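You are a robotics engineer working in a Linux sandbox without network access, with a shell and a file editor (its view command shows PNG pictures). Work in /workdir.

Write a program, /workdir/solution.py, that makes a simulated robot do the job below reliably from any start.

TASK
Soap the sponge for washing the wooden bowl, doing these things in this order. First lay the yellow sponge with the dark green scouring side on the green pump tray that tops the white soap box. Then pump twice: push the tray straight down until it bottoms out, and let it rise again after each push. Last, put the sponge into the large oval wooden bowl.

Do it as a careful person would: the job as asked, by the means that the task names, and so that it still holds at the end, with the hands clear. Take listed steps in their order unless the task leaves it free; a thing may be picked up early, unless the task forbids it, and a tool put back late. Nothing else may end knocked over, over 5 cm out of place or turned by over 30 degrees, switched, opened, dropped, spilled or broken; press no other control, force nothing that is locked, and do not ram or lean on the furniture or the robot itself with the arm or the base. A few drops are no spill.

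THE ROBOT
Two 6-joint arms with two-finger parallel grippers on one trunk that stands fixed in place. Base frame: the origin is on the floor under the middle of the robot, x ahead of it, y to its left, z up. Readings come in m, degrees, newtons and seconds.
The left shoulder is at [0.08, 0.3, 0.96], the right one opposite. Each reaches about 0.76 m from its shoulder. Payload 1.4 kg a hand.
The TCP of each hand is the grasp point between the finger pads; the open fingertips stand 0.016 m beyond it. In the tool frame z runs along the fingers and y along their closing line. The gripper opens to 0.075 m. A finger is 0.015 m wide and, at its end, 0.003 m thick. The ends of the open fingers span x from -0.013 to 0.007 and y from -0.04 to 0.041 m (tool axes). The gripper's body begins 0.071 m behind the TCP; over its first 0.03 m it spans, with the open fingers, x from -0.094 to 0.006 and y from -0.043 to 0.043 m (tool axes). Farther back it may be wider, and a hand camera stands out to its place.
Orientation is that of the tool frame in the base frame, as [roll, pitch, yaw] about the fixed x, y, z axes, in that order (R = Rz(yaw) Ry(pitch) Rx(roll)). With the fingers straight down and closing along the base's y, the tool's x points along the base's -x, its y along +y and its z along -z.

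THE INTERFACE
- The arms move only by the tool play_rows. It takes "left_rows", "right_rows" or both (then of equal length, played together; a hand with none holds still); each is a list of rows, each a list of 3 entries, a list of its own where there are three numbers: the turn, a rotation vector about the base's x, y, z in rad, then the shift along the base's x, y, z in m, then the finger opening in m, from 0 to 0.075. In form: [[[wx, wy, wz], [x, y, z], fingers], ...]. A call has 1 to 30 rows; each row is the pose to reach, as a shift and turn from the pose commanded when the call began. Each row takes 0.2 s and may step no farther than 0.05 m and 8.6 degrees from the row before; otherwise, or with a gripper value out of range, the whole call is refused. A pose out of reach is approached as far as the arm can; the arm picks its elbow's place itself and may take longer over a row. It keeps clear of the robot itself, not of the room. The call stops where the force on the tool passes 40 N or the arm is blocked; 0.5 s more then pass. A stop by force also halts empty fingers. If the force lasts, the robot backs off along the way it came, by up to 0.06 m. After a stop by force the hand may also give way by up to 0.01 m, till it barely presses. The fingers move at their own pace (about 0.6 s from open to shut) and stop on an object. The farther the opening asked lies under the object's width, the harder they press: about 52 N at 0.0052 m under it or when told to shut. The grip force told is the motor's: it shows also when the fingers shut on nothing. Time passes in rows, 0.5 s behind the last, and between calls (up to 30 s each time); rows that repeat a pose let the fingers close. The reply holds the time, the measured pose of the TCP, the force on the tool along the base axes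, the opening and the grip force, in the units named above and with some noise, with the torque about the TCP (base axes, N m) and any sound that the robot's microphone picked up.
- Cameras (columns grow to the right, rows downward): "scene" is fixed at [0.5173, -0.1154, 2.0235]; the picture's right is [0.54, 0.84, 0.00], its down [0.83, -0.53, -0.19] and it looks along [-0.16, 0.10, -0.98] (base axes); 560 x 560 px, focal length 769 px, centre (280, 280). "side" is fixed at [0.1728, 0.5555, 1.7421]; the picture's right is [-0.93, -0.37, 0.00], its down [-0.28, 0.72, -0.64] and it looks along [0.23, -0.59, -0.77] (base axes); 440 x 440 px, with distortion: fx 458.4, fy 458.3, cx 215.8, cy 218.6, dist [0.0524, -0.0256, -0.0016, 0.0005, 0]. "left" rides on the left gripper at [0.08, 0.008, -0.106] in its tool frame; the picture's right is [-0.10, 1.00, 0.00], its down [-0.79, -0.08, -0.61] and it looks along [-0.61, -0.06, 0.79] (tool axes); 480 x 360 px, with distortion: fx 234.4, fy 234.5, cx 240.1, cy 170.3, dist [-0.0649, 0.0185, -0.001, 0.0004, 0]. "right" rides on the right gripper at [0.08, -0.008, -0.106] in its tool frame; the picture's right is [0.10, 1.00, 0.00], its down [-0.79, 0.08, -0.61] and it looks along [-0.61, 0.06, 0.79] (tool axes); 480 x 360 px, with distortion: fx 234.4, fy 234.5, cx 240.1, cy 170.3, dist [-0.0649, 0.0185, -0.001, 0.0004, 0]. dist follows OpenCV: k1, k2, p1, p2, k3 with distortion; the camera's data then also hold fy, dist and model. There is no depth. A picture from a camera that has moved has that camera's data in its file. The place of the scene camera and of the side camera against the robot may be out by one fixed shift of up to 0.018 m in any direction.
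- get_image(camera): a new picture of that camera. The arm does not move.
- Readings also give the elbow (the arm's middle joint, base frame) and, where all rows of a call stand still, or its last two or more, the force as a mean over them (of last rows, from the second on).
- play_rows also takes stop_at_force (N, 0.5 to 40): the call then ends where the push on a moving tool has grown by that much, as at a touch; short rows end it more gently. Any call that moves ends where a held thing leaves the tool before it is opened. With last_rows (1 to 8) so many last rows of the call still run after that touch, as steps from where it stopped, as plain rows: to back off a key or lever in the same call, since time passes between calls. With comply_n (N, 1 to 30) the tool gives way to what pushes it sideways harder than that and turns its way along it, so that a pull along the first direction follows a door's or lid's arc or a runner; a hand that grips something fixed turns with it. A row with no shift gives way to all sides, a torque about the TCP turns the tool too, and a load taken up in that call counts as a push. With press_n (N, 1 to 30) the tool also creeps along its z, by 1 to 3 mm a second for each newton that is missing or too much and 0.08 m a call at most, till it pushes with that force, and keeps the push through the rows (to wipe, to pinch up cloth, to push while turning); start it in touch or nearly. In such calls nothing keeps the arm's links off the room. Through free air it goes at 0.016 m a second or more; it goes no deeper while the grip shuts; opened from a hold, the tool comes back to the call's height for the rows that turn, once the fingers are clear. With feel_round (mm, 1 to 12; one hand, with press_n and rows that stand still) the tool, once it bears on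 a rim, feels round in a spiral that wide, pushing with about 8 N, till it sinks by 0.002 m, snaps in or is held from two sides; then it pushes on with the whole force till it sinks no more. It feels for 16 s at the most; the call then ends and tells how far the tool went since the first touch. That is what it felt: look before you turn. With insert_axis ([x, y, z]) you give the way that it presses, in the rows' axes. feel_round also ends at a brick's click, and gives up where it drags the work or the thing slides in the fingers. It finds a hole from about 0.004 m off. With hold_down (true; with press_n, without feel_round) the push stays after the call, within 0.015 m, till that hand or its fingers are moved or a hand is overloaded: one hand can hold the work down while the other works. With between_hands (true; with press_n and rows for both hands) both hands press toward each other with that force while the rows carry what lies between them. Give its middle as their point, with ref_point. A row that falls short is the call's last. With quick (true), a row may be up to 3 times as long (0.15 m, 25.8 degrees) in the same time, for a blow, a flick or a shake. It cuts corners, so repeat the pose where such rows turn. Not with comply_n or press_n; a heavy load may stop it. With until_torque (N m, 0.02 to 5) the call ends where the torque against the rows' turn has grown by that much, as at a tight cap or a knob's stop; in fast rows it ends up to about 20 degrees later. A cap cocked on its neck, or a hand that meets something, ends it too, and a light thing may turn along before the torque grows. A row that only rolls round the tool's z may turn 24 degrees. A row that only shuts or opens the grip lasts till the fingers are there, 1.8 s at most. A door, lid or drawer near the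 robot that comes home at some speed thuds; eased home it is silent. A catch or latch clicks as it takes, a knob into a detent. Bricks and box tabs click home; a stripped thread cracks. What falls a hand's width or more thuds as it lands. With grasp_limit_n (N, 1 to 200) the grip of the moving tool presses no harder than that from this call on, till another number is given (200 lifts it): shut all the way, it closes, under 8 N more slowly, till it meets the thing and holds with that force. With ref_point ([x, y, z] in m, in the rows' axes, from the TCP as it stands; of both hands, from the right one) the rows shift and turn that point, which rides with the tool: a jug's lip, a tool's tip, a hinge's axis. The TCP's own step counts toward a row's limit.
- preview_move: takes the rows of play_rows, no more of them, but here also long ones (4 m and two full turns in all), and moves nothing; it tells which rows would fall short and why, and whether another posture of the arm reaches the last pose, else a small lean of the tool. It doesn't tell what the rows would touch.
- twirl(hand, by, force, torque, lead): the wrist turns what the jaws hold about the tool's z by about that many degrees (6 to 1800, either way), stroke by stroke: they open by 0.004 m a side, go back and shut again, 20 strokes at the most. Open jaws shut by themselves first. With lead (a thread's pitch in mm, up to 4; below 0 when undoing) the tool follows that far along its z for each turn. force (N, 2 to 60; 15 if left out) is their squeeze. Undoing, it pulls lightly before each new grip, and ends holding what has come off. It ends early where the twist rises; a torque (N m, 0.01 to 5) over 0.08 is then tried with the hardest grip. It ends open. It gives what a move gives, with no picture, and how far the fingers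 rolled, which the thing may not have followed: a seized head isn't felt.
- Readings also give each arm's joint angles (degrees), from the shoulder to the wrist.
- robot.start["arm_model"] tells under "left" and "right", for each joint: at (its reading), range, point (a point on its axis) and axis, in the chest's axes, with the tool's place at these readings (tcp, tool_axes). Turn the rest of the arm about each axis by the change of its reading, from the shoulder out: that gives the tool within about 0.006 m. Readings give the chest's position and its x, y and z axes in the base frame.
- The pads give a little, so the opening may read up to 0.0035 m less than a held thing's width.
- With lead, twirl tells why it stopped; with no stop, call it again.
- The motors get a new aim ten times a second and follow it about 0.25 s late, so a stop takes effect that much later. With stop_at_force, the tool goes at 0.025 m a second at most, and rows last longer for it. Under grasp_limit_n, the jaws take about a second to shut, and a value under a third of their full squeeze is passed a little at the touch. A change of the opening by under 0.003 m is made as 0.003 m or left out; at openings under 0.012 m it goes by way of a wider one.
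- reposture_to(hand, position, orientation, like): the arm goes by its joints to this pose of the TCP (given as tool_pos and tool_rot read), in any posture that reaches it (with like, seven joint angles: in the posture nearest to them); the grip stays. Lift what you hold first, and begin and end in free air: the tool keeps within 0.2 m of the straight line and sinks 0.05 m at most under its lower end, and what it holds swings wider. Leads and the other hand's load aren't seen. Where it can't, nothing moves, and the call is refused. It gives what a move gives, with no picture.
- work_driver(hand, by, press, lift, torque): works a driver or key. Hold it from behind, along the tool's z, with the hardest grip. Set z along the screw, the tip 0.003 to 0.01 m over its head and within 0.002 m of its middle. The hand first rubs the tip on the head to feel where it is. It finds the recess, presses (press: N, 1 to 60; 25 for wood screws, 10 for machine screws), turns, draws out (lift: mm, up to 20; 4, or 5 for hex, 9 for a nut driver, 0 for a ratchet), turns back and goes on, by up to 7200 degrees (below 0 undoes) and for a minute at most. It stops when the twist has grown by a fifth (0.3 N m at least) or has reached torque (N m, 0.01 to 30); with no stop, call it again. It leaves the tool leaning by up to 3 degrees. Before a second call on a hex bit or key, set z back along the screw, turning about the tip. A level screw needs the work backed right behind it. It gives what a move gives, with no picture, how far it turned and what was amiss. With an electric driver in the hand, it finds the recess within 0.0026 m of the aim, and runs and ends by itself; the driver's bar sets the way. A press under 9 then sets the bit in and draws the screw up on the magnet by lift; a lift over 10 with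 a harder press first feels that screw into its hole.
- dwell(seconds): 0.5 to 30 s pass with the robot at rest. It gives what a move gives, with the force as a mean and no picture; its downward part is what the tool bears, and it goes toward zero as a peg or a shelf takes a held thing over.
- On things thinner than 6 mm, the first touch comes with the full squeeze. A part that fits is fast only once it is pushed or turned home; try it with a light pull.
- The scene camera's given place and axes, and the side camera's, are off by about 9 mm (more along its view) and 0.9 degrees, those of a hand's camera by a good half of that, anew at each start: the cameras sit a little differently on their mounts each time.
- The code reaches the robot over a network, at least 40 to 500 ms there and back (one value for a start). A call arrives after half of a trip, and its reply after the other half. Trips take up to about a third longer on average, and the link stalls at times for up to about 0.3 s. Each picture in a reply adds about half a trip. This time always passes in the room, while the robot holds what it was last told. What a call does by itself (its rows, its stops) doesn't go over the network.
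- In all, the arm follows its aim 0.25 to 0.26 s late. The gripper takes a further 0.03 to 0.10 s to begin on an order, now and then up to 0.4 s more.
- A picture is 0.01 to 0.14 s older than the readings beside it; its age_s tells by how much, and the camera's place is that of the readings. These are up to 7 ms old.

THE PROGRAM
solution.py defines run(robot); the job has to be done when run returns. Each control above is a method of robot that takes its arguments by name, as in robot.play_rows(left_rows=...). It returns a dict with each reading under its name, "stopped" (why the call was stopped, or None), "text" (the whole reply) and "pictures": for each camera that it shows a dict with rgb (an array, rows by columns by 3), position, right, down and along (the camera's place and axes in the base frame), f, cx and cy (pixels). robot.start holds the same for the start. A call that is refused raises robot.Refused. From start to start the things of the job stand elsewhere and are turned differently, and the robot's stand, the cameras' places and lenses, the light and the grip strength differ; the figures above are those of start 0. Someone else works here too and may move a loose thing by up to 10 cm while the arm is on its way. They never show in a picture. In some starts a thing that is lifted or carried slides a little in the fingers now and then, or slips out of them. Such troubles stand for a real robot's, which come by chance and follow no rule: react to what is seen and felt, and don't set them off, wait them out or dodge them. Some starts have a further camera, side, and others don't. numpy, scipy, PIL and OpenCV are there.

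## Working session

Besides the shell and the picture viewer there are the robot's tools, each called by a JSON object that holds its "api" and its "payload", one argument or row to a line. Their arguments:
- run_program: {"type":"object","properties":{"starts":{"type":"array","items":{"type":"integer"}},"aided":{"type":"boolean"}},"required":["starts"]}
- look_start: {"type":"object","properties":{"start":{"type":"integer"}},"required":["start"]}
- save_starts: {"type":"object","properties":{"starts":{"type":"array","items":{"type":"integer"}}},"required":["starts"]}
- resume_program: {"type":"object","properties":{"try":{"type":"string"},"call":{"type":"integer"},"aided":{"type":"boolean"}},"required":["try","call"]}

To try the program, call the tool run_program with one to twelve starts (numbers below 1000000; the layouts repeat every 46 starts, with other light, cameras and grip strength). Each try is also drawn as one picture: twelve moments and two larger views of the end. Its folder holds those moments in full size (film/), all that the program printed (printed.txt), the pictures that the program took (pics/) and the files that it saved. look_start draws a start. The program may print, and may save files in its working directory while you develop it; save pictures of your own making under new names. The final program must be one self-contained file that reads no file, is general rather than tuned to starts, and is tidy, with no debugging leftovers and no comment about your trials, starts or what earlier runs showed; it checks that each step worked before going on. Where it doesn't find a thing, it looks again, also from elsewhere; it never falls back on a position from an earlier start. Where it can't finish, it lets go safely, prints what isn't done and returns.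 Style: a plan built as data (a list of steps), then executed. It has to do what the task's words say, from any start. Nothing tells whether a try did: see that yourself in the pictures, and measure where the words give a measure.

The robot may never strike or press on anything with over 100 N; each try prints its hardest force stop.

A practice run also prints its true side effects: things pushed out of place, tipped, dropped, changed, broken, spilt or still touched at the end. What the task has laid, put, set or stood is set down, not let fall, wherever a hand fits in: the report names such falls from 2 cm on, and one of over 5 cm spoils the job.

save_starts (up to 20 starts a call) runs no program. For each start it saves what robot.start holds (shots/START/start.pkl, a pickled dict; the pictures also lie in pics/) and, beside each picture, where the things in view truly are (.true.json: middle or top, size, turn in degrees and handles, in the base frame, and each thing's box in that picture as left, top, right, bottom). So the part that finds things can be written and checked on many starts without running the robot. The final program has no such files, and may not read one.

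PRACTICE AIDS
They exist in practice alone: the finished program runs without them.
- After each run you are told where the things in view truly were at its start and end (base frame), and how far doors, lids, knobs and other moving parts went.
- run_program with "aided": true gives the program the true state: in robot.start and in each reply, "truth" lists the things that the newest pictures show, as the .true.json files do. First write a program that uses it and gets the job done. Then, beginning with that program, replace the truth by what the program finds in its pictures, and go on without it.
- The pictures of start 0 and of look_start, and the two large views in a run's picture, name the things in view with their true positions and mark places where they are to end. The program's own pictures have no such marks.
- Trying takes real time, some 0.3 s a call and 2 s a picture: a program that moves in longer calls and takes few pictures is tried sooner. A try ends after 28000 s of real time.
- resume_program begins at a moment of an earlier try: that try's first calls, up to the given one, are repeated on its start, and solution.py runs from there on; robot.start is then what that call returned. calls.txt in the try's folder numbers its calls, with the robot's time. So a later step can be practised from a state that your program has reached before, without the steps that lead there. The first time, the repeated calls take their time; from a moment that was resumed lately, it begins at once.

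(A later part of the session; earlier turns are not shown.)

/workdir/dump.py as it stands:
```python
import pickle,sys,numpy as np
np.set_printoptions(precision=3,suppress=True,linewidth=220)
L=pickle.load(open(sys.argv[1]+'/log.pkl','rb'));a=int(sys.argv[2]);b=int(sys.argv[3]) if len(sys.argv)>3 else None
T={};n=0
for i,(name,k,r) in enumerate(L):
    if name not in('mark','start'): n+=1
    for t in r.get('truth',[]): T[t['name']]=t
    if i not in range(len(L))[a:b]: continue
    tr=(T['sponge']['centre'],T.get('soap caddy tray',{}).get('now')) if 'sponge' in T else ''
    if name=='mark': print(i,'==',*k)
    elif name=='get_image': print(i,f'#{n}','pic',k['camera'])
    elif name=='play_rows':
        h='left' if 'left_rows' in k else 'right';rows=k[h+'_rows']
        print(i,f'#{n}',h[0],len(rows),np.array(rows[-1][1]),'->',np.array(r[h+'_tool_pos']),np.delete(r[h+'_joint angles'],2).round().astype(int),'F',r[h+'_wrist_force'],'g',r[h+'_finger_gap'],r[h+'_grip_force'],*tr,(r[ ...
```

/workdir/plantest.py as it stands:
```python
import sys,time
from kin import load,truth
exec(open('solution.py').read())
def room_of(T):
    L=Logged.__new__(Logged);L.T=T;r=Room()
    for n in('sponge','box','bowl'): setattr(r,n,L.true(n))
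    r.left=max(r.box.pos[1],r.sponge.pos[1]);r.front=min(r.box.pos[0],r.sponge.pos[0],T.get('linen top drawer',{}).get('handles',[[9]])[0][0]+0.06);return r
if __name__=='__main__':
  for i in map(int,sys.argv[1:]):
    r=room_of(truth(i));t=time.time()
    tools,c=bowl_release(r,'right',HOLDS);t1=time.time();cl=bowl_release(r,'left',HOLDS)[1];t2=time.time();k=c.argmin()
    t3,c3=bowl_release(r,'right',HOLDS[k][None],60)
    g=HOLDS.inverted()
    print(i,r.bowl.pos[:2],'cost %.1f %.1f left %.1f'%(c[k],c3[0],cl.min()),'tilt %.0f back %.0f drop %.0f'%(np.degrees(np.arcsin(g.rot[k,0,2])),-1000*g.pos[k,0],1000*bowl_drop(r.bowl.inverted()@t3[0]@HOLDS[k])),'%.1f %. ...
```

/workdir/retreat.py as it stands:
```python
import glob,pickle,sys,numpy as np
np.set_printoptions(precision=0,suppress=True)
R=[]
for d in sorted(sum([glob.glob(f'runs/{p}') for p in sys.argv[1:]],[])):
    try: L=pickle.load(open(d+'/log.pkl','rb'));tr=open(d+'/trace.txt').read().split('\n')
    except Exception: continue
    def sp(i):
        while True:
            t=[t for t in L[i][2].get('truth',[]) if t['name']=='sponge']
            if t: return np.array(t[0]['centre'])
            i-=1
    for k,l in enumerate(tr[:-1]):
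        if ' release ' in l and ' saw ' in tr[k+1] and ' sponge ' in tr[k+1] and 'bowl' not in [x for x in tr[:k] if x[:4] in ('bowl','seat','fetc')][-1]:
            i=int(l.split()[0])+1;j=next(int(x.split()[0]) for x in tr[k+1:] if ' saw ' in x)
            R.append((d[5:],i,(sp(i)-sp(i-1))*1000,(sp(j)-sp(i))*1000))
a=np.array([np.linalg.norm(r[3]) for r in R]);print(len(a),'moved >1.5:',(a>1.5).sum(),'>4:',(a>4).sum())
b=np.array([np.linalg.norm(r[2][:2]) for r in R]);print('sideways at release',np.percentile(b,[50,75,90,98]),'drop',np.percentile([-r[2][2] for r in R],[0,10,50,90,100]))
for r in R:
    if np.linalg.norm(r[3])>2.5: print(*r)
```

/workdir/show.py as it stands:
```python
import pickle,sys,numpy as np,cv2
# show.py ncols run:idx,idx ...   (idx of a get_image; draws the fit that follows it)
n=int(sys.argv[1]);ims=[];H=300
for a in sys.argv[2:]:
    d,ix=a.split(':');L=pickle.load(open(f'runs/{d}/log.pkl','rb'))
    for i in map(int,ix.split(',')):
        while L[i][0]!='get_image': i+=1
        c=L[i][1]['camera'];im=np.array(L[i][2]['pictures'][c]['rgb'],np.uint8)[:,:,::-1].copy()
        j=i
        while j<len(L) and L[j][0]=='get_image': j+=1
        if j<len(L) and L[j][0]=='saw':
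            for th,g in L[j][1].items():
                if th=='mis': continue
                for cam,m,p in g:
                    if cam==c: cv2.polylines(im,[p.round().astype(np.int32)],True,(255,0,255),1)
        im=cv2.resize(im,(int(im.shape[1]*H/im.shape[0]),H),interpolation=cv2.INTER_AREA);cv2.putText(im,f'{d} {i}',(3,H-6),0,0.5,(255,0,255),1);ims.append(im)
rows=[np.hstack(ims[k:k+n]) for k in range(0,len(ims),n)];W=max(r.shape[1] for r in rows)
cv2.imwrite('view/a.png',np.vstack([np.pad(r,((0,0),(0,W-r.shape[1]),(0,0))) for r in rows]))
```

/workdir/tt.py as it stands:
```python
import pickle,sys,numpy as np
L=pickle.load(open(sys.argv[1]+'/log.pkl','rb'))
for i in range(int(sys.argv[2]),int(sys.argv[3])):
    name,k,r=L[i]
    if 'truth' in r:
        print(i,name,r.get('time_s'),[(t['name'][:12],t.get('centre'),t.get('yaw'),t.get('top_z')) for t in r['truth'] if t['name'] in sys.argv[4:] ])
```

{"api": "run_program", "payload": {
  "starts": [60,64,67,57,68,69,70,71,72,73,74,75],
  "aided": true
}}

```text
start 60: the program ran to its end; ended at 225 s after 130 calls; force stops 0; side effects: none; picture: runs/027_start60/film.png
truly, at the start (base frame, m): sponge middle [0.467, -0.037, 0.926]; washing-up soap caddy middle [0.542, 0.137, 0.93], turned 46.0 degrees; soap caddy tray middle [0.542, 0.137, 0.954], slid to -0.0 (shut 0.0, open 0.008); wooden dough bowl middle [0.72, -0.164, 0.962], turned -8.0 degrees; linen top drawer middle [0.603, -0.106, 0.755], slid to 0.0 (shut 0.0, open 0.43); sink cupboard right door middle [0.409, 0.351, 0.512], turned to 0.0 degrees (shut 0.0, open 105.0)
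truly, at the end (base frame, m): sponge middle [0.625, -0.176, 0.962]; washing-up soap caddy middle [0.493, 0.085, 0.93], turned 45.0 degrees; soap caddy tray middle [0.493, 0.085, 0.954], slid to -0.0 (shut 0.0, open 0.008); wooden dough bowl middle [0.708, -0.155, 0.962], turned 7.0 degrees
truly, parts that move: soap caddy tray slides from 0 (shut) to 8 (open) mm: -0 at the start, -0 to 8 on the way, -0 at the end; linen top drawer slides from 0 (shut) to 430 (open) mm: 0 at the start, 0 to 0 on the way, 0 at the end; sink cupboard right door turns from 0 (shut) to 105 (open) degrees: 0 at the start, 0 to 0 on the way, 0 at the end; linen middle drawer slides from 0 (shut) to 430 (open) mm: 0 at the start, 0 to 0 on the way, 0 at the end; kitchen tap lever turns from 0 (shut) to 48 (open) degrees: -0 at the start, -0 to -0 on the way, -0 at the end; second splashback socket switch turns from -7 (shut) to 7 (open) degrees: 7 at the start, 7 to 7 on the way, 7 at the end; splashback socket switch turns from -7 (shut) to 7 (open) degrees: -7 at the start, -7 to -7 on the way, -7 at the end
Done: the sponge is soaped and lies in the bowl.
tray peaks [8.0, 8.0, 2.1]

start 64: the program ran to its end; ended at 314 s after 167 calls; force stops 0; side effects: sponge was let fall 3 cm into its place; picture: runs/027_start64/film.png
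truly, at the start (base frame, m): sponge middle [0.467, 0.049, 0.926]; washing-up soap caddy middle [0.678, 0.175, 0.93], turned -166.0 degrees; soap caddy tray middle [0.678, 0.175, 0.954], slid to -0.0 (shut 0.0, open 0.008); wooden dough bowl middle [0.741, -0.126, 0.962], turned 0.0 degrees; linen top drawer middle [0.603, -0.006, 0.755], slid to 0.0 (shut 0.0, open 0.43); sink cupboard right door middle [0.409, 0.451, 0.512], turned to 0.0 degrees (shut 0.0, open 105.0)
truly, at the end (base frame, m): sponge middle [0.737, -0.145, 0.938]; washing-up soap caddy middle [0.678, 0.175, 0.93], turned -166.0 degrees; soap caddy tray middle [0.678, 0.175, 0.954], slid to -0.0 (shut 0.0, open 0.008); wooden dough bowl middle [0.741, -0.126, 0.962], turned 0.0 degrees
truly, parts that move: soap caddy tray slides from 0 (shut) to 8 (open) mm: -0 at the start, -0 to 8 on the way, -0 at the end; linen top drawer slides from 0 (shut) to 430 (open) mm: 0 at the start, 0 to 0 on the way, 0 at the end; sink cupboard right door turns from 0 (shut) to 105 (open) degrees: 0 at the start, 0 to 0 on the way, 0 at the end; kitchen tap lever turns from 0 (shut) to 48 (open) degrees: -0 at the start, -0 to -0 on the way, -0 at the end; splashback socket switch turns from -7 (shut) to 7 (open) degrees: -7 at the start, -7 to -7 on the way, -7 at the end; second splashback socket switch turns from -7 (shut) to 7 (open) degrees: 7 at the start, 7 to 7 on the way, 7 at the end
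Done: the sponge is soaped and lies in the bowl.
tray peaks [8.0, 8.0, 3.0]

start 67: the program ran to its end; ended at 204 s after 115 calls; force stops 0; side effects: none; picture: runs/027_start67/film.png
truly, at the start (base frame, m): sponge middle [0.368, -0.187, 0.926]; washing-up soap caddy middle [0.423, -0.01, 0.93], turned -10.0 degrees; soap caddy tray middle [0.423, -0.01, 0.954], slid to -0.0 (shut 0.0, open 0.008); wooden dough bowl middle [0.771, -0.331, 0.962], turned -57.0 degrees
truly, at the end (base frame, m): sponge middle [0.744, -0.305, 0.969]; washing-up soap caddy middle [0.468, -0.053, 0.93], turned -9.0 degrees; soap caddy tray middle [0.468, -0.053, 0.954], slid to -0.0 (shut 0.0, open 0.008); wooden dough bowl middle [0.771, -0.331, 0.962], turned -57.0 degrees
truly, parts that move: soap caddy tray slides from 0 (shut) to 8 (open) mm: -0 at the start, -0 to 8 on the way, -0 at the end; linen top drawer slides from 0 (shut) to 430 (open) mm: 0 at the start, 0 to 0 on the way, 0 at the end; splashback socket switch turns from -7 (shut) to 7 (open) degrees: -7 at the start, -7 to -7 on the way, -7 at the end; second splashback socket switch turns from -7 (shut) to 7 (open) degrees: 7 at the start, 7 to 7 on the way, 7 at the end
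lay the sponge on the tray: the box is not to be seen where it was
Done: the sponge is soaped and lies in the bowl.
tray peaks [2.9, 8.0, 8.0]

start 57: the program ran to its end; ended at 266 s after 137 calls; force stops 0; side effects: none; picture: runs/027_start57/film.png
truly, at the start (base frame, m): sponge middle [0.449, 0.004, 0.926]; washing-up soap caddy middle [0.614, 0.227, 0.932], turned 9.0 degrees; soap caddy tray middle [0.614, 0.227, 0.956], slid to -0.0 (shut 0.0, open 0.008); wooden dough bowl middle [0.74, -0.166, 0.962], turned 168.0 degrees; sink cupboard right door middle [0.409, 0.401, 0.512], turned to 0.0 degrees (shut 0.0, open 105.0); linen top drawer middle [0.603, -0.056, 0.755], slid to 0.0 (shut 0.0, open 0.43)
truly, at the end (base frame, m): sponge middle [0.68, -0.156, 0.969]; washing-up soap caddy middle [0.614, 0.227, 0.932], turned 9.0 degrees; soap caddy tray middle [0.614, 0.227, 0.955], slid to -0.0 (shut 0.0, open 0.008); wooden dough bowl middle [0.74, -0.166, 0.962], turned 168.0 degrees
truly, parts that move: soap caddy tray slides from 0 (shut) to 8 (open) mm: -0 at the start, -0 to 8 on the way, -0 at the end; sink cupboard right door turns from 0 (shut) to 105 (open) degrees: 0 at the start, 0 to 0 on the way, 0 at the end; linen top drawer slides from 0 (shut) to 430 (open) mm: 0 at the start, 0 to 0 on the way, 0 at the end; kitchen tap lever turns from 0 (shut) to 48 (open) degrees: -0 at the start, -0 to -0 on the way, -0 at the end; splashback socket switch turns from -7 (shut) to 7 (open) degrees: -7 at the start, -7 to -7 on the way, -7 at the end; second splashback socket switch turns from -7 (shut) to 7 (open) degrees: 7 at the start, 7 to 7 on the way, 7 at the end
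Done: the sponge is soaped and lies in the bowl.
tray peaks [8.0, 8.0, 2.2]

start 68: the program ran to its end; ended at 193 s after 99 calls; force stops 0; side effects: none; picture: runs/027_start68/film.png
truly, at the start (base frame, m): sponge middle [0.398, -0.096, 0.926]; washing-up soap caddy middle [0.377, 0.098, 0.93], turned -73.0 degrees; soap caddy tray middle [0.377, 0.098, 0.954], slid to -0.0 (shut 0.0, open 0.008); wooden dough bowl middle [0.817, -0.283, 0.962], turned -83.0 degrees; linen top drawer middle [0.553, -0.156, 0.755], slid to 0.0 (shut 0.0, open 0.43)
truly, at the end (base frame, m): sponge middle [0.794, -0.293, 0.969]; washing-up soap caddy middle [0.377, 0.098, 0.93], turned -73.0 degrees; soap caddy tray middle [0.377, 0.098, 0.954], slid to -0.0 (shut 0.0, open 0.008); wooden dough bowl middle [0.815, -0.284, 0.962], turned -84.0 degrees
truly, parts that move: soap caddy tray slides from 0 (shut) to 8 (open) mm: -0 at the start, -0 to 8 on the way, -0 at the end; linen top drawer slides from 0 (shut) to 430 (open) mm: 0 at the start, 0 to 0 on the way, 0 at the end; kitchen tap lever turns from 0 (shut) to 48 (open) degrees: -0 at the start, -0 to -0 on the way, -0 at the end; second splashback socket switch turns from -7 (shut) to 7 (open) degrees: 7 at the start, 7 to 7 on the way, 7 at the end; splashback socket switch turns from -7 (shut) to 7 (open) degrees: -7 at the start, -7 to -7 on the way, -7 at the end
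Done: the sponge is soaped and lies in the bowl.
tray peaks [8.0, 8.0]

start 69: the program ran to its end; ended at 260 s after 116 calls; force stops 0; side effects: none; picture: runs/027_start69/film.png
truly, at the start (base frame, m): sponge middle [0.52, -0.069, 0.926]; washing-up soap caddy middle [0.626, 0.081, 0.93], turned 63.0 degrees; soap caddy tray middle [0.626, 0.081, 0.954], slid to -0.0 (shut 0.0, open 0.008); wooden dough bowl middle [0.714, -0.199, 0.962], turned 82.0 degrees; linen top drawer middle [0.553, -0.106, 0.755], slid to 0.0 (shut 0.0, open 0.43)
truly, at the end (base frame, m): sponge middle [0.679, -0.26, 0.953]; washing-up soap caddy middle [0.626, 0.081, 0.93], turned 63.0 degrees; soap caddy tray middle [0.626, 0.081, 0.954], slid to -0.0 (shut 0.0, open 0.008); wooden dough bowl middle [0.712, -0.2, 0.962], turned 81.0 degrees
truly, parts that move: soap caddy tray slides from 0 (shut) to 8 (open) mm: -0 at the start, -0 to 8 on the way, -0 at the end; linen top drawer slides from 0 (shut) to 430 (open) mm: 0 at the start, 0 to 0 on the way, 0 at the end; second splashback socket switch turns from -7 (shut) to 7 (open) degrees: 7 at the start, 7 to 7 on the way, 7 at the end; splashback socket switch turns from -7 (shut) to 7 (open) degrees: -7 at the start, -7 to -7 on the way, -7 at the end; linen middle drawer slides from 0 (shut) to 430 (open) mm: 0 at the start, 0 to 0 on the way, 0 at the end; kitchen tap lever turns from 0 (shut) to 48 (open) degrees: -0 at the start, -0 to -0 on the way, -0 at the end
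Done: the sponge is soaped and lies in the bowl.
tray peaks [8.0, 8.0, 1.7]

start 70: the program ran to its end; ended at 235 s after 126 calls; force stops 0; side effects: none; picture: runs/027_start70/film.png
truly, at the start (base frame, m): sponge middle [0.515, 0.02, 0.926]; washing-up soap caddy middle [0.544, 0.157, 0.93], turned 120.0 degrees; soap caddy tray middle [0.544, 0.157, 0.954], slid to -0.0 (shut 0.0, open 0.008); wooden dough bowl middle [0.591, -0.229, 0.962], turned -174.0 degrees; linen top drawer middle [0.553, -0.056, 0.755], slid to 0.0 (shut 0.0, open 0.43)
truly, at the end (base frame, m): sponge middle [0.638, -0.227, 0.943]; washing-up soap caddy middle [0.544, 0.157, 0.93], turned 120.0 degrees; soap caddy tray middle [0.544, 0.157, 0.954], slid to -0.0 (shut 0.0, open 0.008); wooden dough bowl middle [0.591, -0.229, 0.962], turned -174.0 degrees
truly, parts that move: soap caddy tray slides from 0 (shut) to 8 (open) mm: -0 at the start, -0 to 8 on the way, -0 at the end; linen top drawer slides from 0 (shut) to 430 (open) mm: 0 at the start, 0 to 0 on the way, 0 at the end; linen middle drawer slides from 0 (shut) to 430 (open) mm: 0 at the start, 0 to 0 on the way, 0 at the end; splashback socket switch turns from -7 (shut) to 7 (open) degrees: -7 at the start, -7 to -7 on the way, -7 at the end; second splashback socket switch turns from -7 (shut) to 7 (open) degrees: 7 at the start, 7 to 7 on the way, 7 at the end; kitchen tap lever turns from 0 (shut) to 48 (open) degrees: -0 at the start, -0 to -0 on the way, -0 at the end
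Done: the sponge is soaped and lies in the bowl.
tray peaks [8.0, 8.0, 2.3]

start 71: the program ran to its end; ended at 235 s after 119 calls; force stops 0; side effects: none; picture: runs/027_start71/film.png
truly, at the start (base frame, m): sponge middle [0.416, 0.094, 0.926]; washing-up soap caddy middle [0.559, 0.114, 0.93], turned -109.0 degrees; soap caddy tray middle [0.559, 0.114, 0.954], slid to -0.0 (shut 0.0, open 0.008); wooden dough bowl middle [0.605, -0.214, 0.962], turned -116.0 degrees; linen top drawer middle [0.603, -0.106, 0.755], slid to 0.0 (shut 0.0, open 0.43); sink cupboard right door middle [0.409, 0.351, 0.512], turned to 0.0 degrees (shut 0.0, open 105.0)
truly, at the end (base frame, m): sponge middle [0.563, -0.22, 0.949]; washing-up soap caddy middle [0.559, 0.114, 0.93], turned -109.0 degrees; soap caddy tray middle [0.559, 0.114, 0.954], slid to -0.0 (shut 0.0, open 0.008); wooden dough bowl middle [0.605, -0.214, 0.962], turned -116.0 degrees
truly, parts that move: soap caddy tray slides from 0 (shut) to 8 (open) mm: -0 at the start, -0 to 8 on the way, -0 at the end; linen top drawer slides from 0 (shut) to 430 (open) mm: 0 at the start, 0 to 0 on the way, 0 at the end; sink cupboard right door turns from 0 (shut) to 105 (open) degrees: 0 at the start, 0 to 0 on the way, 0 at the end; kitchen tap lever turns from 0 (shut) to 48 (open) degrees: -0 at the start, -0 to -0 on the way, -0 at the end
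Done: the sponge is soaped and lies in the bowl.
tray peaks [8.0, 8.0, 1.7]

start 72: the program ran to its end; ended at 266 s after 136 calls; force stops 0; side effects: none; picture: runs/027_start72/film.png
truly, at the start (base frame, m): sponge middle [0.522, -0.055, 0.926]; washing-up soap caddy middle [0.489, 0.17, 0.932], turned -169.0 degrees; soap caddy tray middle [0.489, 0.169, 0.955], slid to -0.0 (shut 0.0, open 0.008); wooden dough bowl middle [0.788, -0.227, 0.962], turned -122.0 degrees; linen top drawer middle [0.603, -0.106, 0.755], slid to 0.0 (shut 0.0, open 0.43); sink cupboard right door middle [0.409, 0.351, 0.512], turned to 0.0 degrees (shut 0.0, open 105.0)
truly, at the end (base frame, m): sponge middle [0.746, -0.235, 0.969]; washing-up soap caddy middle [0.489, 0.169, 0.932], turned -169.0 degrees; soap caddy tray middle [0.489, 0.169, 0.955], slid to -0.0 (shut 0.0, open 0.008); wooden dough bowl middle [0.788, -0.227, 0.962], turned -122.0 degrees
truly, parts that move: soap caddy tray slides from 0 (shut) to 8 (open) mm: -0 at the start, -0 to 8 on the way, -0 at the end; linen top drawer slides from 0 (shut) to 430 (open) mm: 0 at the start, 0 to 0 on the way, 0 at the end; sink cupboard right door turns from 0 (shut) to 105 (open) degrees: 0 at the start, 0 to 0 on the way, 0 at the end; linen middle drawer slides from 0 (shut) to 430 (open) mm: 0 at the start, 0 to 0 on the way, 0 at the end; second splashback socket switch turns from -7 (shut) to 7 (open) degrees: 7 at the start, 7 to 7 on the way, 7 at the end; splashback socket switch turns from -7 (shut) to 7 (open) degrees: -7 at the start, -7 to -7 on the way, -7 at the end
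Done: the sponge is soaped and lies in the bowl.
tray peaks [8.0, 8.0, 2.7]

start 73: the program ran to its end; ended at 270 s after 150 calls; force stops 0; side effects: none; picture: runs/027_start73/film.png
truly, at the start (base frame, m): sponge middle [0.504, -0.065, 0.926]; washing-up soap caddy middle [0.495, 0.133, 0.93], turned -177.0 degrees; soap caddy tray middle [0.495, 0.133, 0.954], slid to -0.0 (shut 0.0, open 0.008); wooden dough bowl middle [0.81, -0.177, 0.962], turned -100.0 degrees; linen top drawer middle [0.603, -0.106, 0.755], slid to 0.0 (shut 0.0, open 0.43); sink cupboard right door middle [0.409, 0.351, 0.512], turned to 0.0 degrees (shut 0.0, open 105.0)
truly, at the end (base frame, m): sponge middle [0.764, -0.187, 0.969]; washing-up soap caddy middle [0.495, 0.133, 0.93], turned -177.0 degrees; soap caddy tray middle [0.495, 0.133, 0.954], slid to -0.0 (shut 0.0, open 0.008); wooden dough bowl middle [0.81, -0.177, 0.962], turned -100.0 degrees
truly, parts that move: soap caddy tray slides from 0 (shut) to 8 (open) mm: -0 at the start, -0 to 8 on the way, -0 at the end; linen top drawer slides from 0 (shut) to 430 (open) mm: 0 at the start, 0 to 0 on the way, 0 at the end; sink cupboard right door turns from 0 (shut) to 105 (open) degrees: 0 at the start, 0 to 0 on the way, 0 at the end; linen middle drawer slides from 0 (shut) to 430 (open) mm: 0 at the start, 0 to 0 on the way, 0 at the end; second splashback socket switch turns from -7 (shut) to 7 (open) degrees: 7 at the start, 7 to 7 on the way, 7 at the end; splashback socket switch turns from -7 (shut) to 7 (open) degrees: -7 at the start, -7 to -7 on the way, -7 at the end
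Done: the sponge is soaped and lies in the bowl.
tray peaks [8.0, 8.0, 2.7]

start 74: the program ran to its end; ended at 228 s after 132 calls; force stops 0; side effects: none; picture: runs/027_start74/film.png
truly, at the start (base frame, m): sponge middle [0.534, -0.044, 0.926]; washing-up soap caddy middle [0.502, 0.104, 0.932], turned -112.0 degrees; soap caddy tray middle [0.502, 0.103, 0.955], slid to -0.0 (shut 0.0, open 0.008); wooden dough bowl middle [0.676, -0.283, 0.962], turned -18.0 degrees; linen top drawer middle [0.553, -0.156, 0.755], slid to 0.0 (shut 0.0, open 0.43)
truly, at the end (base frame, m): sponge middle [0.61, -0.281, 0.95]; washing-up soap caddy middle [0.502, 0.104, 0.932], turned -112.0 degrees; soap caddy tray middle [0.502, 0.103, 0.955], slid to -0.0 (shut 0.0, open 0.008); wooden dough bowl middle [0.676, -0.283, 0.962], turned -18.0 degrees
truly, parts that move: soap caddy tray slides from 0 (shut) to 8 (open) mm: -0 at the start, -0 to 8 on the way, -0 at the end; linen top drawer slides from 0 (shut) to 430 (open) mm: 0 at the start, 0 to 0 on the way, 0 at the end; splashback socket switch turns from -7 (shut) to 7 (open) degrees: -7 at the start, -7 to -7 on the way, -7 at the end; linen middle drawer slides from 0 (shut) to 430 (open) mm: 0 at the start, 0 to 0 on the way, 0 at the end; kitchen tap lever turns from 0 (shut) to 48 (open) degrees: -0 at the start, -0 to -0 on the way, -0 at the end; second splashback socket switch turns from -7 (shut) to 7 (open) degrees: 7 at the start, 7 to 7 on the way, 7 at the end
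Done: the sponge is soaped and lies in the bowl.
tray peaks [8.0, 8.0, 1.9]

start 75: the program ran to its end; ended at 320 s after 157 calls; force stops 0; side effects: none; picture: runs/027_start75/film.png
truly, at the start (base frame, m): sponge middle [0.468, 0.0, 0.926]; washing-up soap caddy middle [0.513, 0.161, 0.93], turned -60.0 degrees; soap caddy tray middle [0.513, 0.161, 0.954], slid to -0.0 (shut 0.0, open 0.008); wooden dough bowl middle [0.772, -0.174, 0.962], turned 146.0 degrees; linen top drawer middle [0.553, -0.056, 0.755], slid to 0.0 (shut 0.0, open 0.43)
truly, at the end (base frame, m): sponge middle [0.712, -0.164, 0.969]; washing-up soap caddy middle [0.513, 0.161, 0.93], turned -60.0 degrees; soap caddy tray middle [0.513, 0.161, 0.954], slid to -0.0 (shut 0.0, open 0.008); wooden dough bowl middle [0.772, -0.174, 0.962], turned 146.0 degrees
truly, parts that move: soap caddy tray slides from 0 (shut) to 8 (open) mm: -0 at the start, -0 to 8 on the way, -0 at the end; linen top drawer slides from 0 (shut) to 430 (open) mm: 0 at the start, 0 to 0 on the way, 0 at the end; linen middle drawer slides from 0 (shut) to 430 (open) mm: 0 at the start, 0 to 0 on the way, 0 at the end; splashback socket switch turns from -7 (shut) to 7 (open) degrees: -7 at the start, -7 to -7 on the way, -7 at the end; second splashback socket switch turns from -7 (shut) to 7 (open) degrees: 7 at the start, 7 to 7 on the way, 7 at the end
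Done: the sponge is soaped and lies in the bowl.
tray peaks [8.0, 8.0, 2.2]
```

```bash
cd /workdir && python3 retreat.py '027_*'; grep -h "off centre" runs/027_*/trace.txt | awk '{printf "%s ", $3}'; echo; grep -h -B1 "off centre" runs/027_*/trace.txt | grep glance | awk '{printf "%s ", $4}'; echo; grep -h "^seat" runs/027_*/trace.txt | awk '{printf "%s ", $3}'; echo; grep -h "tray peaks" runs/022_*/printed.txt | tr '\n' ' '; echo; sed -n '/lay the sponge/,$p' runs/027_start60/trace.txt | cut -c1-200; cat bowltab.py
```

```text
0 moved >1.5: 0 >4: 0
-1.1 -1.9 -0.4 0.0 0.0 -1.3 -0.9 -1.1 0.0 1.0 0.3 0.0 0.3 1.2 0.0 0.6 -1.0 0.0 0.4 0.0 1.4 
0.63 0.98 0.98 0.00 0.00 0.96 0.64 0.72 0.43 0.83 0.95 0.00 0.92 0.97 0.45 0.98 0.98 0.00 0.96 0.00 0.95 
0.0 0.0 0.0 0.0 0.0 0.0 0.0 0.0 0.0 -10.0 -10.0 -10.0 -10.0 20.0 0.0 0.0 0.0 0.0 0.0 0.0 0.0 -20.0 -20.0 0.0 0.0 0.0 -20.0 -20.0 -20.0 -20.0 0.0 -20.0 -20.0 0.0 0.0 -10.0 -10.0 0.0 0.0 0.0 0.0 
tray peaks [8.0, 8.0, 2.3] tray peaks [] tray peaks [2.0, 8.0, 8.0, 2.8] tray peaks [8.0, 8.0, 2.9] tray peaks [] tray peaks [8.0, 8.0, 1.9] tray peaks [8.0, 8.0, 2.8] tray peaks [8.0, 8.0, 2.2] tray peaks [] tray peaks [8.0, 8.0] tray peaks [8.0, 8.0, 2.5] tray peaks [7.2, 8.0, 1.9] 
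== 15 #12 lay the sponge on the tray
fetch left 2.2 40.0 0.0 relay right 8.9
  19 saw sponge 0.72 d[ -9 -14   1] -0° mis z8 [-2  0  0]
  off [ 9.  7. 28.] 3.0
  22 saw sponge 0.90 d[-11 -15   1] -0° mis z9 [-2  0  0]
  off [3. 1. 0.] 1.0
  27 glance sponge 0.98 [1 2 1]
  lateral -1.2
  30 before g0.0 off [-0.1  0.9  1.5] [ 0.467 -0.037  0.926]
  31 before g9.2 off [-0.9  0.7  1.1] [ 0.468 -0.038  0.927]
  33 gripped l g16.2 32mm true-believed [13 13 -1] top 18 at [ 0.468 -0.037  0.935]
  35 lifted l g16.6 32mm true-believed [13 13 -1] top 17 at [ 0.467 -0.036  0.957]
seat 0 0.0 0.0
  37 vantage l g16.7 32mm true-believed [ 8 11  2] top 18 at [0.457 0.183 1.013]
  38 saw box 0.68 d[ -8 -10  -1] 1° mis z13 [ 0 -2  0]
seat 0 0.0 0.0
  43 glance box 0.00 [0 0 0]
seat 0 0.0 0.0
  47 vantage l g16.0 32mm true-believed [ 9 13  8] top 18 at [0.452 0.195 1.007]
  48 saw box 0.61 d[-6 -8 -1] -1° mis z13 [ 0 -1  0]
seat 0 0.0 0.1
  52 glance box 0.00 [0 0 0]
seat 0 0.0 0.1
  57 vantage l g16.5 32mm true-believed [12 15  9] top 18 at [0.404 0.137 1.01 ]
  58 saw box 0.79 d[-10 -13  -2] -1° mis z8 [-2 -2  0]
seat 0 0.0 0.0
  62 release l g16.5 32mm true-believed [11 12  4] top 18 at [0.493 0.083 0.989]
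  64 glance sponge 0.98 [2 0 4]
  off centre -0.4
  68 saw sponge 0.62 d[-14 -16   1] -0° mis z17 [ 1 -1  1]
== 70 #56 pump the first time
  73 saw sponge 0.78 d[ -3 -11   0] 0° mis z12 [-1 -3  0]
  push left tilt 20: 15.4 mm 5.8 N 0.008
  push left tilt 20: 18.4 mm 6.6 N 0.008
  push left tilt 20: 20.6 mm 5.9 N 0.008
  push left tilt 20: 24.1 mm 9.4 N 0.008
  85 saw sponge 0.81 d[  1 -11   0] -0° mis z13 [ 0 -1  0] S
== 87 #70 pump the second time
  89 saw sponge 0.81 d[  0 -13   0] -0° mis z12 [ 0 -2  0] S
  push left tilt 20: 16.4 mm 2.7 N 0.008
  push left tilt 20: 18.3 mm 2.0 N 0.008
  push left tilt 20: 22.5 mm 2.8 N 0.008
  push left tilt 20: 26.4 mm 6.3 N 0.008
  push left tilt 20: 29.9 mm 9.3 N 0.008
  103 saw sponge 0.79 d[ -2 -17   0] -1° mis z13 [ 4 -3  0] S
== 105 #85 put the sponge into the bowl
fetch right 11.7 50.0 -0.0 relay right 19.5
  110 saw sponge 0.89 d[  0 -11  -2] -1° mis z3 [-2  2 -1] S
  off [29.  9. 16.] 2.0
  116 saw sponge 0.91 d[  0 -10  -2] -2° mis z3 [-2  1  0] S
  off [0. 0. 1.] 1.0
  120 glance sponge 0.74 [ 5  1 -5]
  lateral -2.3
  123 before g0.0 off [-0.2  1.2 -0.8] [0.482 0.089 0.973]
  124 before g5.6 off [-1.6  2.   0.2] [0.484 0.088 0.972]
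  126 gripped r g12.2 24mm true-believed [ 2 11 -4] top 20 at [0.482 0.088 0.979]
  128 lifted r g7.5 33mm true-believed [ 2 11 -3] top 20 at [0.481 0.087 1.01 ]
  130 vantage r g7.3 33mm true-believed [3 9 2] top 24 at [ 0.481 -0.139  1.107]
  133 saw bowl 0.80/0.55/0.45 d[-3 -6  0] 0° mis z-1 [ 2  2 -2] S
bowl [4.2] drop 7 [13. 51. 42. 49.  5.  7.] [ 0.638 -0.164  0.963] [-0.169 -0.018  0.985]
  143 saw bowl 0.62/0.43 d[ 7 12  1] -2° S
  145 release r g7.8 33mm true-believed [-2 -4 -6] top 29 at [ 0.637 -0.168  0.961]
  left [-0.03  -0.003  0.063] 0.0318 0.0
  in bowl right 82.7
== 154 #128 take the hands clear
Done: the sponge is soaped and lies in the bowl.
import sys
ids=list(map(int,sys.argv[1:])) or range(46);sys.argv=sys.argv[:1]
exec(open('plantest.py').read().split("if __name__=='__main__':\n  for")[0])
g=HOLDS.inverted();rows=[]
for i in ids:
    r=room_of(truth(i))
    tools,c=bowl_release(r,'right',HOLDS);k=(c+np.array([GRASP_COST[HOLD_OF==j].min() for j in range(len(c))])).argmin()
    t3,c3=bowl_release(r,'right',HOLDS[k][None],60);s=r.bowl.inverted()@t3[0]@HOLDS[k];d,ro=bowl_settling(s);e=bowl_exit(r,'right',t3[0])
    q=np.degrees(r.joints_for('right',t3[0])[0]).round().astype(int)
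    rows.append((np.linalg.norm((r.bowl.pos-arm_base('right'))[:2]),'%2d y%3.0f c%4.1f t%3.0f b%3.0f drop %2.0f z %2.0f r %.2f ax %.2f tz %.2f yz %.2f roll %.2f up %.2f'%(i,np.degrees(r.bowl.yaw)%180,c3[0],np.degrees(np.arcsin(g.rot[k,0,2])),-1000*g.pos[k,0],1000*d,1000*s.pos[2]-27,bowl_reach(s.pos),s.rot[2,0],t3[0].rot[2,2],t3[0].rot[2,1],ro,e[2]/0.07)))
for d,l in sorted(rows): print('%.3f'%d,l)Traceback (most recent call last):
  File "/workdir/retreat.py", line 17, in <module>
    b=np.array([np.linalg.norm(r[2][:2]) for r in R]);print('sideways at release',np.percentile(b,[50,75,90,98]),'drop',np.percentile([-r[2][2] for r in R],[0,10,50,90,100]))
                                                                                  ~~~~~~~~~~~~~^^^^^^^^^^^^^^^^^
    return _quantile_unchecked(
        a, q, axis, out, overwrite_input, method, keepdims, weights)
    return _ureduce(a,
                    func=_quantile_ureduce_func,
    ...<5 lines>...
                    overwrite_input=overwrite_input,
                    method=method)
    r = func(a, **kwargs)
    result = _quantile(arr,
                       quantiles=q,
    ...<2 lines>...
                       out=out,
                       weights=wgt)
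    slices_having_nans = np.isnan(arr[-1, ...])
                                  ~~~^^^^^^^^^
IndexError: index -1 is out of bounds for axis 0 with size 0
```

```bash
cd /workdir && sed -i "s/' saw ' in tr\[k+1\] and ' sponge ' in tr\[k+1\] and/' glance sponge ' in tr[k+1] and/" retreat.py && python3 retreat.py '027_*'; python3 tt.py runs/027_start60 36 64 "washing-up soap caddy" | cut -c1-90;  python3 tt.py runs/027_start60 130 156 "wooden dough bowl" sponge; python3 dump.py runs/027_start60 133 152; python3 show.py 4 027_start60:43,52,58,62,145,152
```

```text
20 moved >1.5: 0 >4: 0
sideways at release [2. 3. 6. 8.] drop [ 0.  3. 10. 16. 22.]
36 play_rows 57.1 [('washing-up s', [0.542, 0.137, 0.93], 46.0, None)]
37 get_image None [('washing-up s', [0.542, 0.137, 0.93], 46.0, None)]
38 get_image None [('washing-up s', [0.542, 0.137, 0.93], 46.0, None)]
40 play_rows 60.1 [('washing-up s', [0.542, 0.137, 0.93], 46.0, None)]
41 play_rows 61.1 [('washing-up s', [0.542, 0.137, 0.93], 46.0, None)]
42 play_rows 62.7 [('washing-up s', [0.492, 0.085, 0.93], 45.0, None)]
43 get_image None [('washing-up s', [0.492, 0.085, 0.93], 45.0, None)]
45 play_rows 64.4 [('washing-up s', [0.492, 0.085, 0.93], 45.0, None)]
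46 play_rows 67.7 [('washing-up s', [0.492, 0.085, 0.93], 45.0, None)]
47 get_image None [('washing-up s', [0.492, 0.085, 0.93], 45.0, None)]
48 get_image None [('washing-up s', [0.492, 0.085, 0.93], 45.0, None)]
50 play_rows 71.1 [('washing-up s', [0.492, 0.085, 0.93], 45.0, None)]
51 play_rows 72.8 [('washing-up s', [0.492, 0.085, 0.93], 45.0, None)]
52 get_image None [('washing-up s', [0.492, 0.085, 0.93], 45.0, None)]
54 play_rows 74.6 [('washing-up s', [0.492, 0.085, 0.93], 45.0, None)]
55 play_rows 77.6 [('washing-up s', [0.492, 0.085, 0.93], 45.0, None)]
56 play_rows 78.5 [('washing-up s', [0.492, 0.085, 0.93], 45.0, None)]
57 get_image None [('washing-up s', [0.492, 0.085, 0.93], 45.0, None)]
58 get_image None [('washing-up s', [0.492, 0.085, 0.93], 45.0, None)]
60 play_rows 81.6 [('washing-up s', [0.492, 0.085, 0.93], 45.0, None)]
61 play_rows 83.4 [('washing-up s', [0.492, 0.085, 0.93], 45.0, None)]
62 get_image None [('washing-up s', [0.492, 0.085, 0.93], 45.0, None)]
63 play_rows 85.3 [('washing-up s', [0.492, 0.085, 0.93], 45.0, None)]
130 get_image None [('sponge', [0.481, -0.139, 1.107], None, 1.131), ('wooden dough', [0.72, -0.164, 0.962], -8.0, None)]
131 get_image None [('sponge', [0.481, -0.139, 1.107], None, 1.131), ('wooden dough', [0.72, -0.164, 0.962], -8.0, None)]
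132 get_image None [('sponge', [0.481, -0.139, 1.107], None, 1.131), ('wooden dough', [0.72, -0.164, 0.962], -8.0, None)]
133 get_image None [('sponge', [0.481, -0.139, 1.107], None, 1.131), ('wooden dough', [0.72, -0.164, 0.962], -8.0, None)]
135 play_rows 188.4 [('sponge', [0.628, -0.164, 0.997], None, 1.019), ('wooden dough', [0.72, -0.164, 0.962], -8.0, None)]
136 play_rows 189.8 [('sponge', [0.629, -0.165, 0.99], None, 1.012), ('wooden dough', [0.72, -0.164, 0.962], -8.0, None)]
137 play_rows 190.8 [('sponge', [0.628, -0.166, 0.982], None, 1.009), ('wooden dough', [0.72, -0.164, 0.962], -8.0, None)]
138 play_rows 192.4 [('sponge', [0.635, -0.168, 0.964], None, 0.995), ('wooden dough', [0.72, -0.164, 0.962], -8.0, None)]
139 play_rows 193.4 [('sponge', [0.637, -0.168, 0.961], None, 0.991), ('wooden dough', [0.72, -0.164, 0.962], -8.0, None)]
140 play_rows 194.2 [('sponge', [0.637, -0.168, 0.958], None, 0.989), ('wooden dough', [0.72, -0.164, 0.962], -8.0, None)]
141 play_rows 195.0 [('sponge', [0.637, -0.168, 0.961], None, 0.99), ('wooden dough', [0.72, -0.164, 0.962], -8.0, None)]
142 get_image None [('sponge', [0.637, -0.168, 0.961], None, 0.99), ('wooden dough', [0.72, -0.164, 0.962], -8.0, None)]
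143 get_image None [('sponge', [0.637, -0.168, 0.961], None, 0.99), ('wooden dough', [0.72, -0.164, 0.962], -8.0, None)]
145 get_image None [('sponge', [0.637, -0.168, 0.961], None, 0.99), ('wooden dough', [0.72, -0.164, 0.962], -8.0, None)]
146 play_rows 197.8 [('sponge', [0.631, -0.172, 0.957], None, 0.992), ('wooden dough', [0.71, -0.155, 0.962], 6.0, None)]
147 play_rows 198.8 [('sponge', [0.63, -0.172, 0.957], None, 0.992), ('wooden dough', [0.709, -0.155, 0.962], 6.0, None)]
148 play_rows 200.9 [('sponge', [0.625, -0.176, 0.962], None, 1.002), ('wooden dough', [0.708, -0.155, 0.962], 7.0, None)]
149 play_rows 202.9 [('sponge', [0.625, -0.176, 0.962], None, 1.002), ('wooden dough', [0.708, -0.155, 0.962], 7.0, None)]
150 play_rows 208.4 [('sponge', [0.625, -0.176, 0.962], None, 1.002), ('wooden dough', [0.708, -0.155, 0.962], 7.0, None)]
151 play_rows 209.3 [('sponge', [0.625, -0.176, 0.962], None, 1.002), ('wooden dough', [0.708, -0.155, 0.962], 7.0, None)]
152 play_rows 216.1 [('sponge', [0.625, -0.176, 0.962], None, 1.002), ('wooden dough', [0.708, -0.155, 0.962], 7.0, None)]
153 get_image None [('sponge', [0.625, -0.176, 0.962], None, 1.002), ('wooden dough', [0.708, -0.155, 0.962], 7.0, None)]
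155 play_rows 223.1 [('sponge', [0.625, -0.176, 0.962], None, 1.002), ('wooden dough', [0.708, -0.155, 0.962], 7.0, None)]
133 #128 pic side
135 #130 r 29 [ 0.142 -0.024 -0.121] -> [ 0.624 -0.168  1.004] [14 46 42 50 94  8] F [-9.7, -1.2, -3.3] g 0.0329 7.3 [0.628, -0.164, 0.997] -0.0 
136 #131 r 4 [-0.003 -0.004 -0.015] -> [ 0.626 -0.169  0.996] [14 47 41 51 94  7] F [-4.4, 0.0, -0.8] g 0.0333 7.3 [0.629, -0.165, 0.99] -0.0 
137 #132 r 2 [-0.004 -0.003 -0.007] -> [ 0.625 -0.17   0.989] [14 48 42 51 95  7] F [-8.8, -1.6, -2.8] g 0.0333 7.5 [0.628, -0.166, 0.982] -0.0 
138 #133 r 5 [ 0.008 -0.    -0.024] -> [ 0.632 -0.172  0.97 ] [13 50 41 50 95  7] F [-2.0, 0.8, 0.5] g 0.0333 8.1 [0.635, -0.168, 0.964] -0.0 
139 #134 r 2 [ 0.001  0.001 -0.006] -> [ 0.634 -0.171  0.967] [13 50 41 49 95  7] F [-0.2, 1.1, 2.9] g 0.0333 8.5 [0.637, -0.168, 0.961] -0.0 
140 #135 r 1 [-0.001  0.001 -0.003] -> [ 0.635 -0.171  0.963] [13 51 41 49 95  7] F [-9.2, -1.4, -0.3] g 0.0333 7.8 [0.637, -0.168, 0.958] -0.0 
141 #136 r 1 [0.    0.    0.009] -> [ 0.634 -0.17   0.968] [14 52 37 52 95  7] F [2.5, 0.6, 2.3] g 0.0333 7.8 [0.637, -0.168, 0.961] -0.0 
142 #137 pic scene
143 #138 pic side
145 #140 pic right
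146 #141 r 5 [0. 0. 0.] -> [ 0.633 -0.171  0.966] [14 53 36 53 94  7] F [-3.5, -1.0, 0.1] g 0.0749 0.1 [0.631, -0.172, 0.957] -0.0 
147 #142 r 2 [0.001 0.    0.012] -> [ 0.632 -0.172  0.966] [14 54 34 55 95  7] F [7.8, 2.7, 2.4] g 0.0749 0.0 [0.63, -0.172, 0.957] -0.0 
148 #143 r 8 [-0.028 -0.001  0.065] -> [ 0.597 -0.178  1.015] [14 50 30 66 95  7] F [2.4, 0.3, -1.3] g 0.0749 0.0 [0.625, -0.176, 0.962] -0.0 
149 #144 r 5 [0. 0. 0.] -> [ 0.596 -0.179  1.018] [14 49 30 66 95  8] F [0.3, 0.5, -0.7] g 0.0318 0.0 [0.625, -0.176, 0.962] -0.0 
150 #145 r 23 [-0.116  0.031  0.093] -> [ 0.48  -0.147  1.12 ] [15  9 74 48 78  5] F [0.1, 0.2, 0.4] g 0.0318 0.1 [0.625, -0.176, 0.962] -0.0 
151 #146 r 2 [-0.001 -0.001 -0.009] -> [ 0.479 -0.147  1.115] [15  9 75 48 78  6] F [-0.2, -0.4, 0.0] g 0.0318 0.2 [0.625, -0.176, 0.962] -0.0 
```

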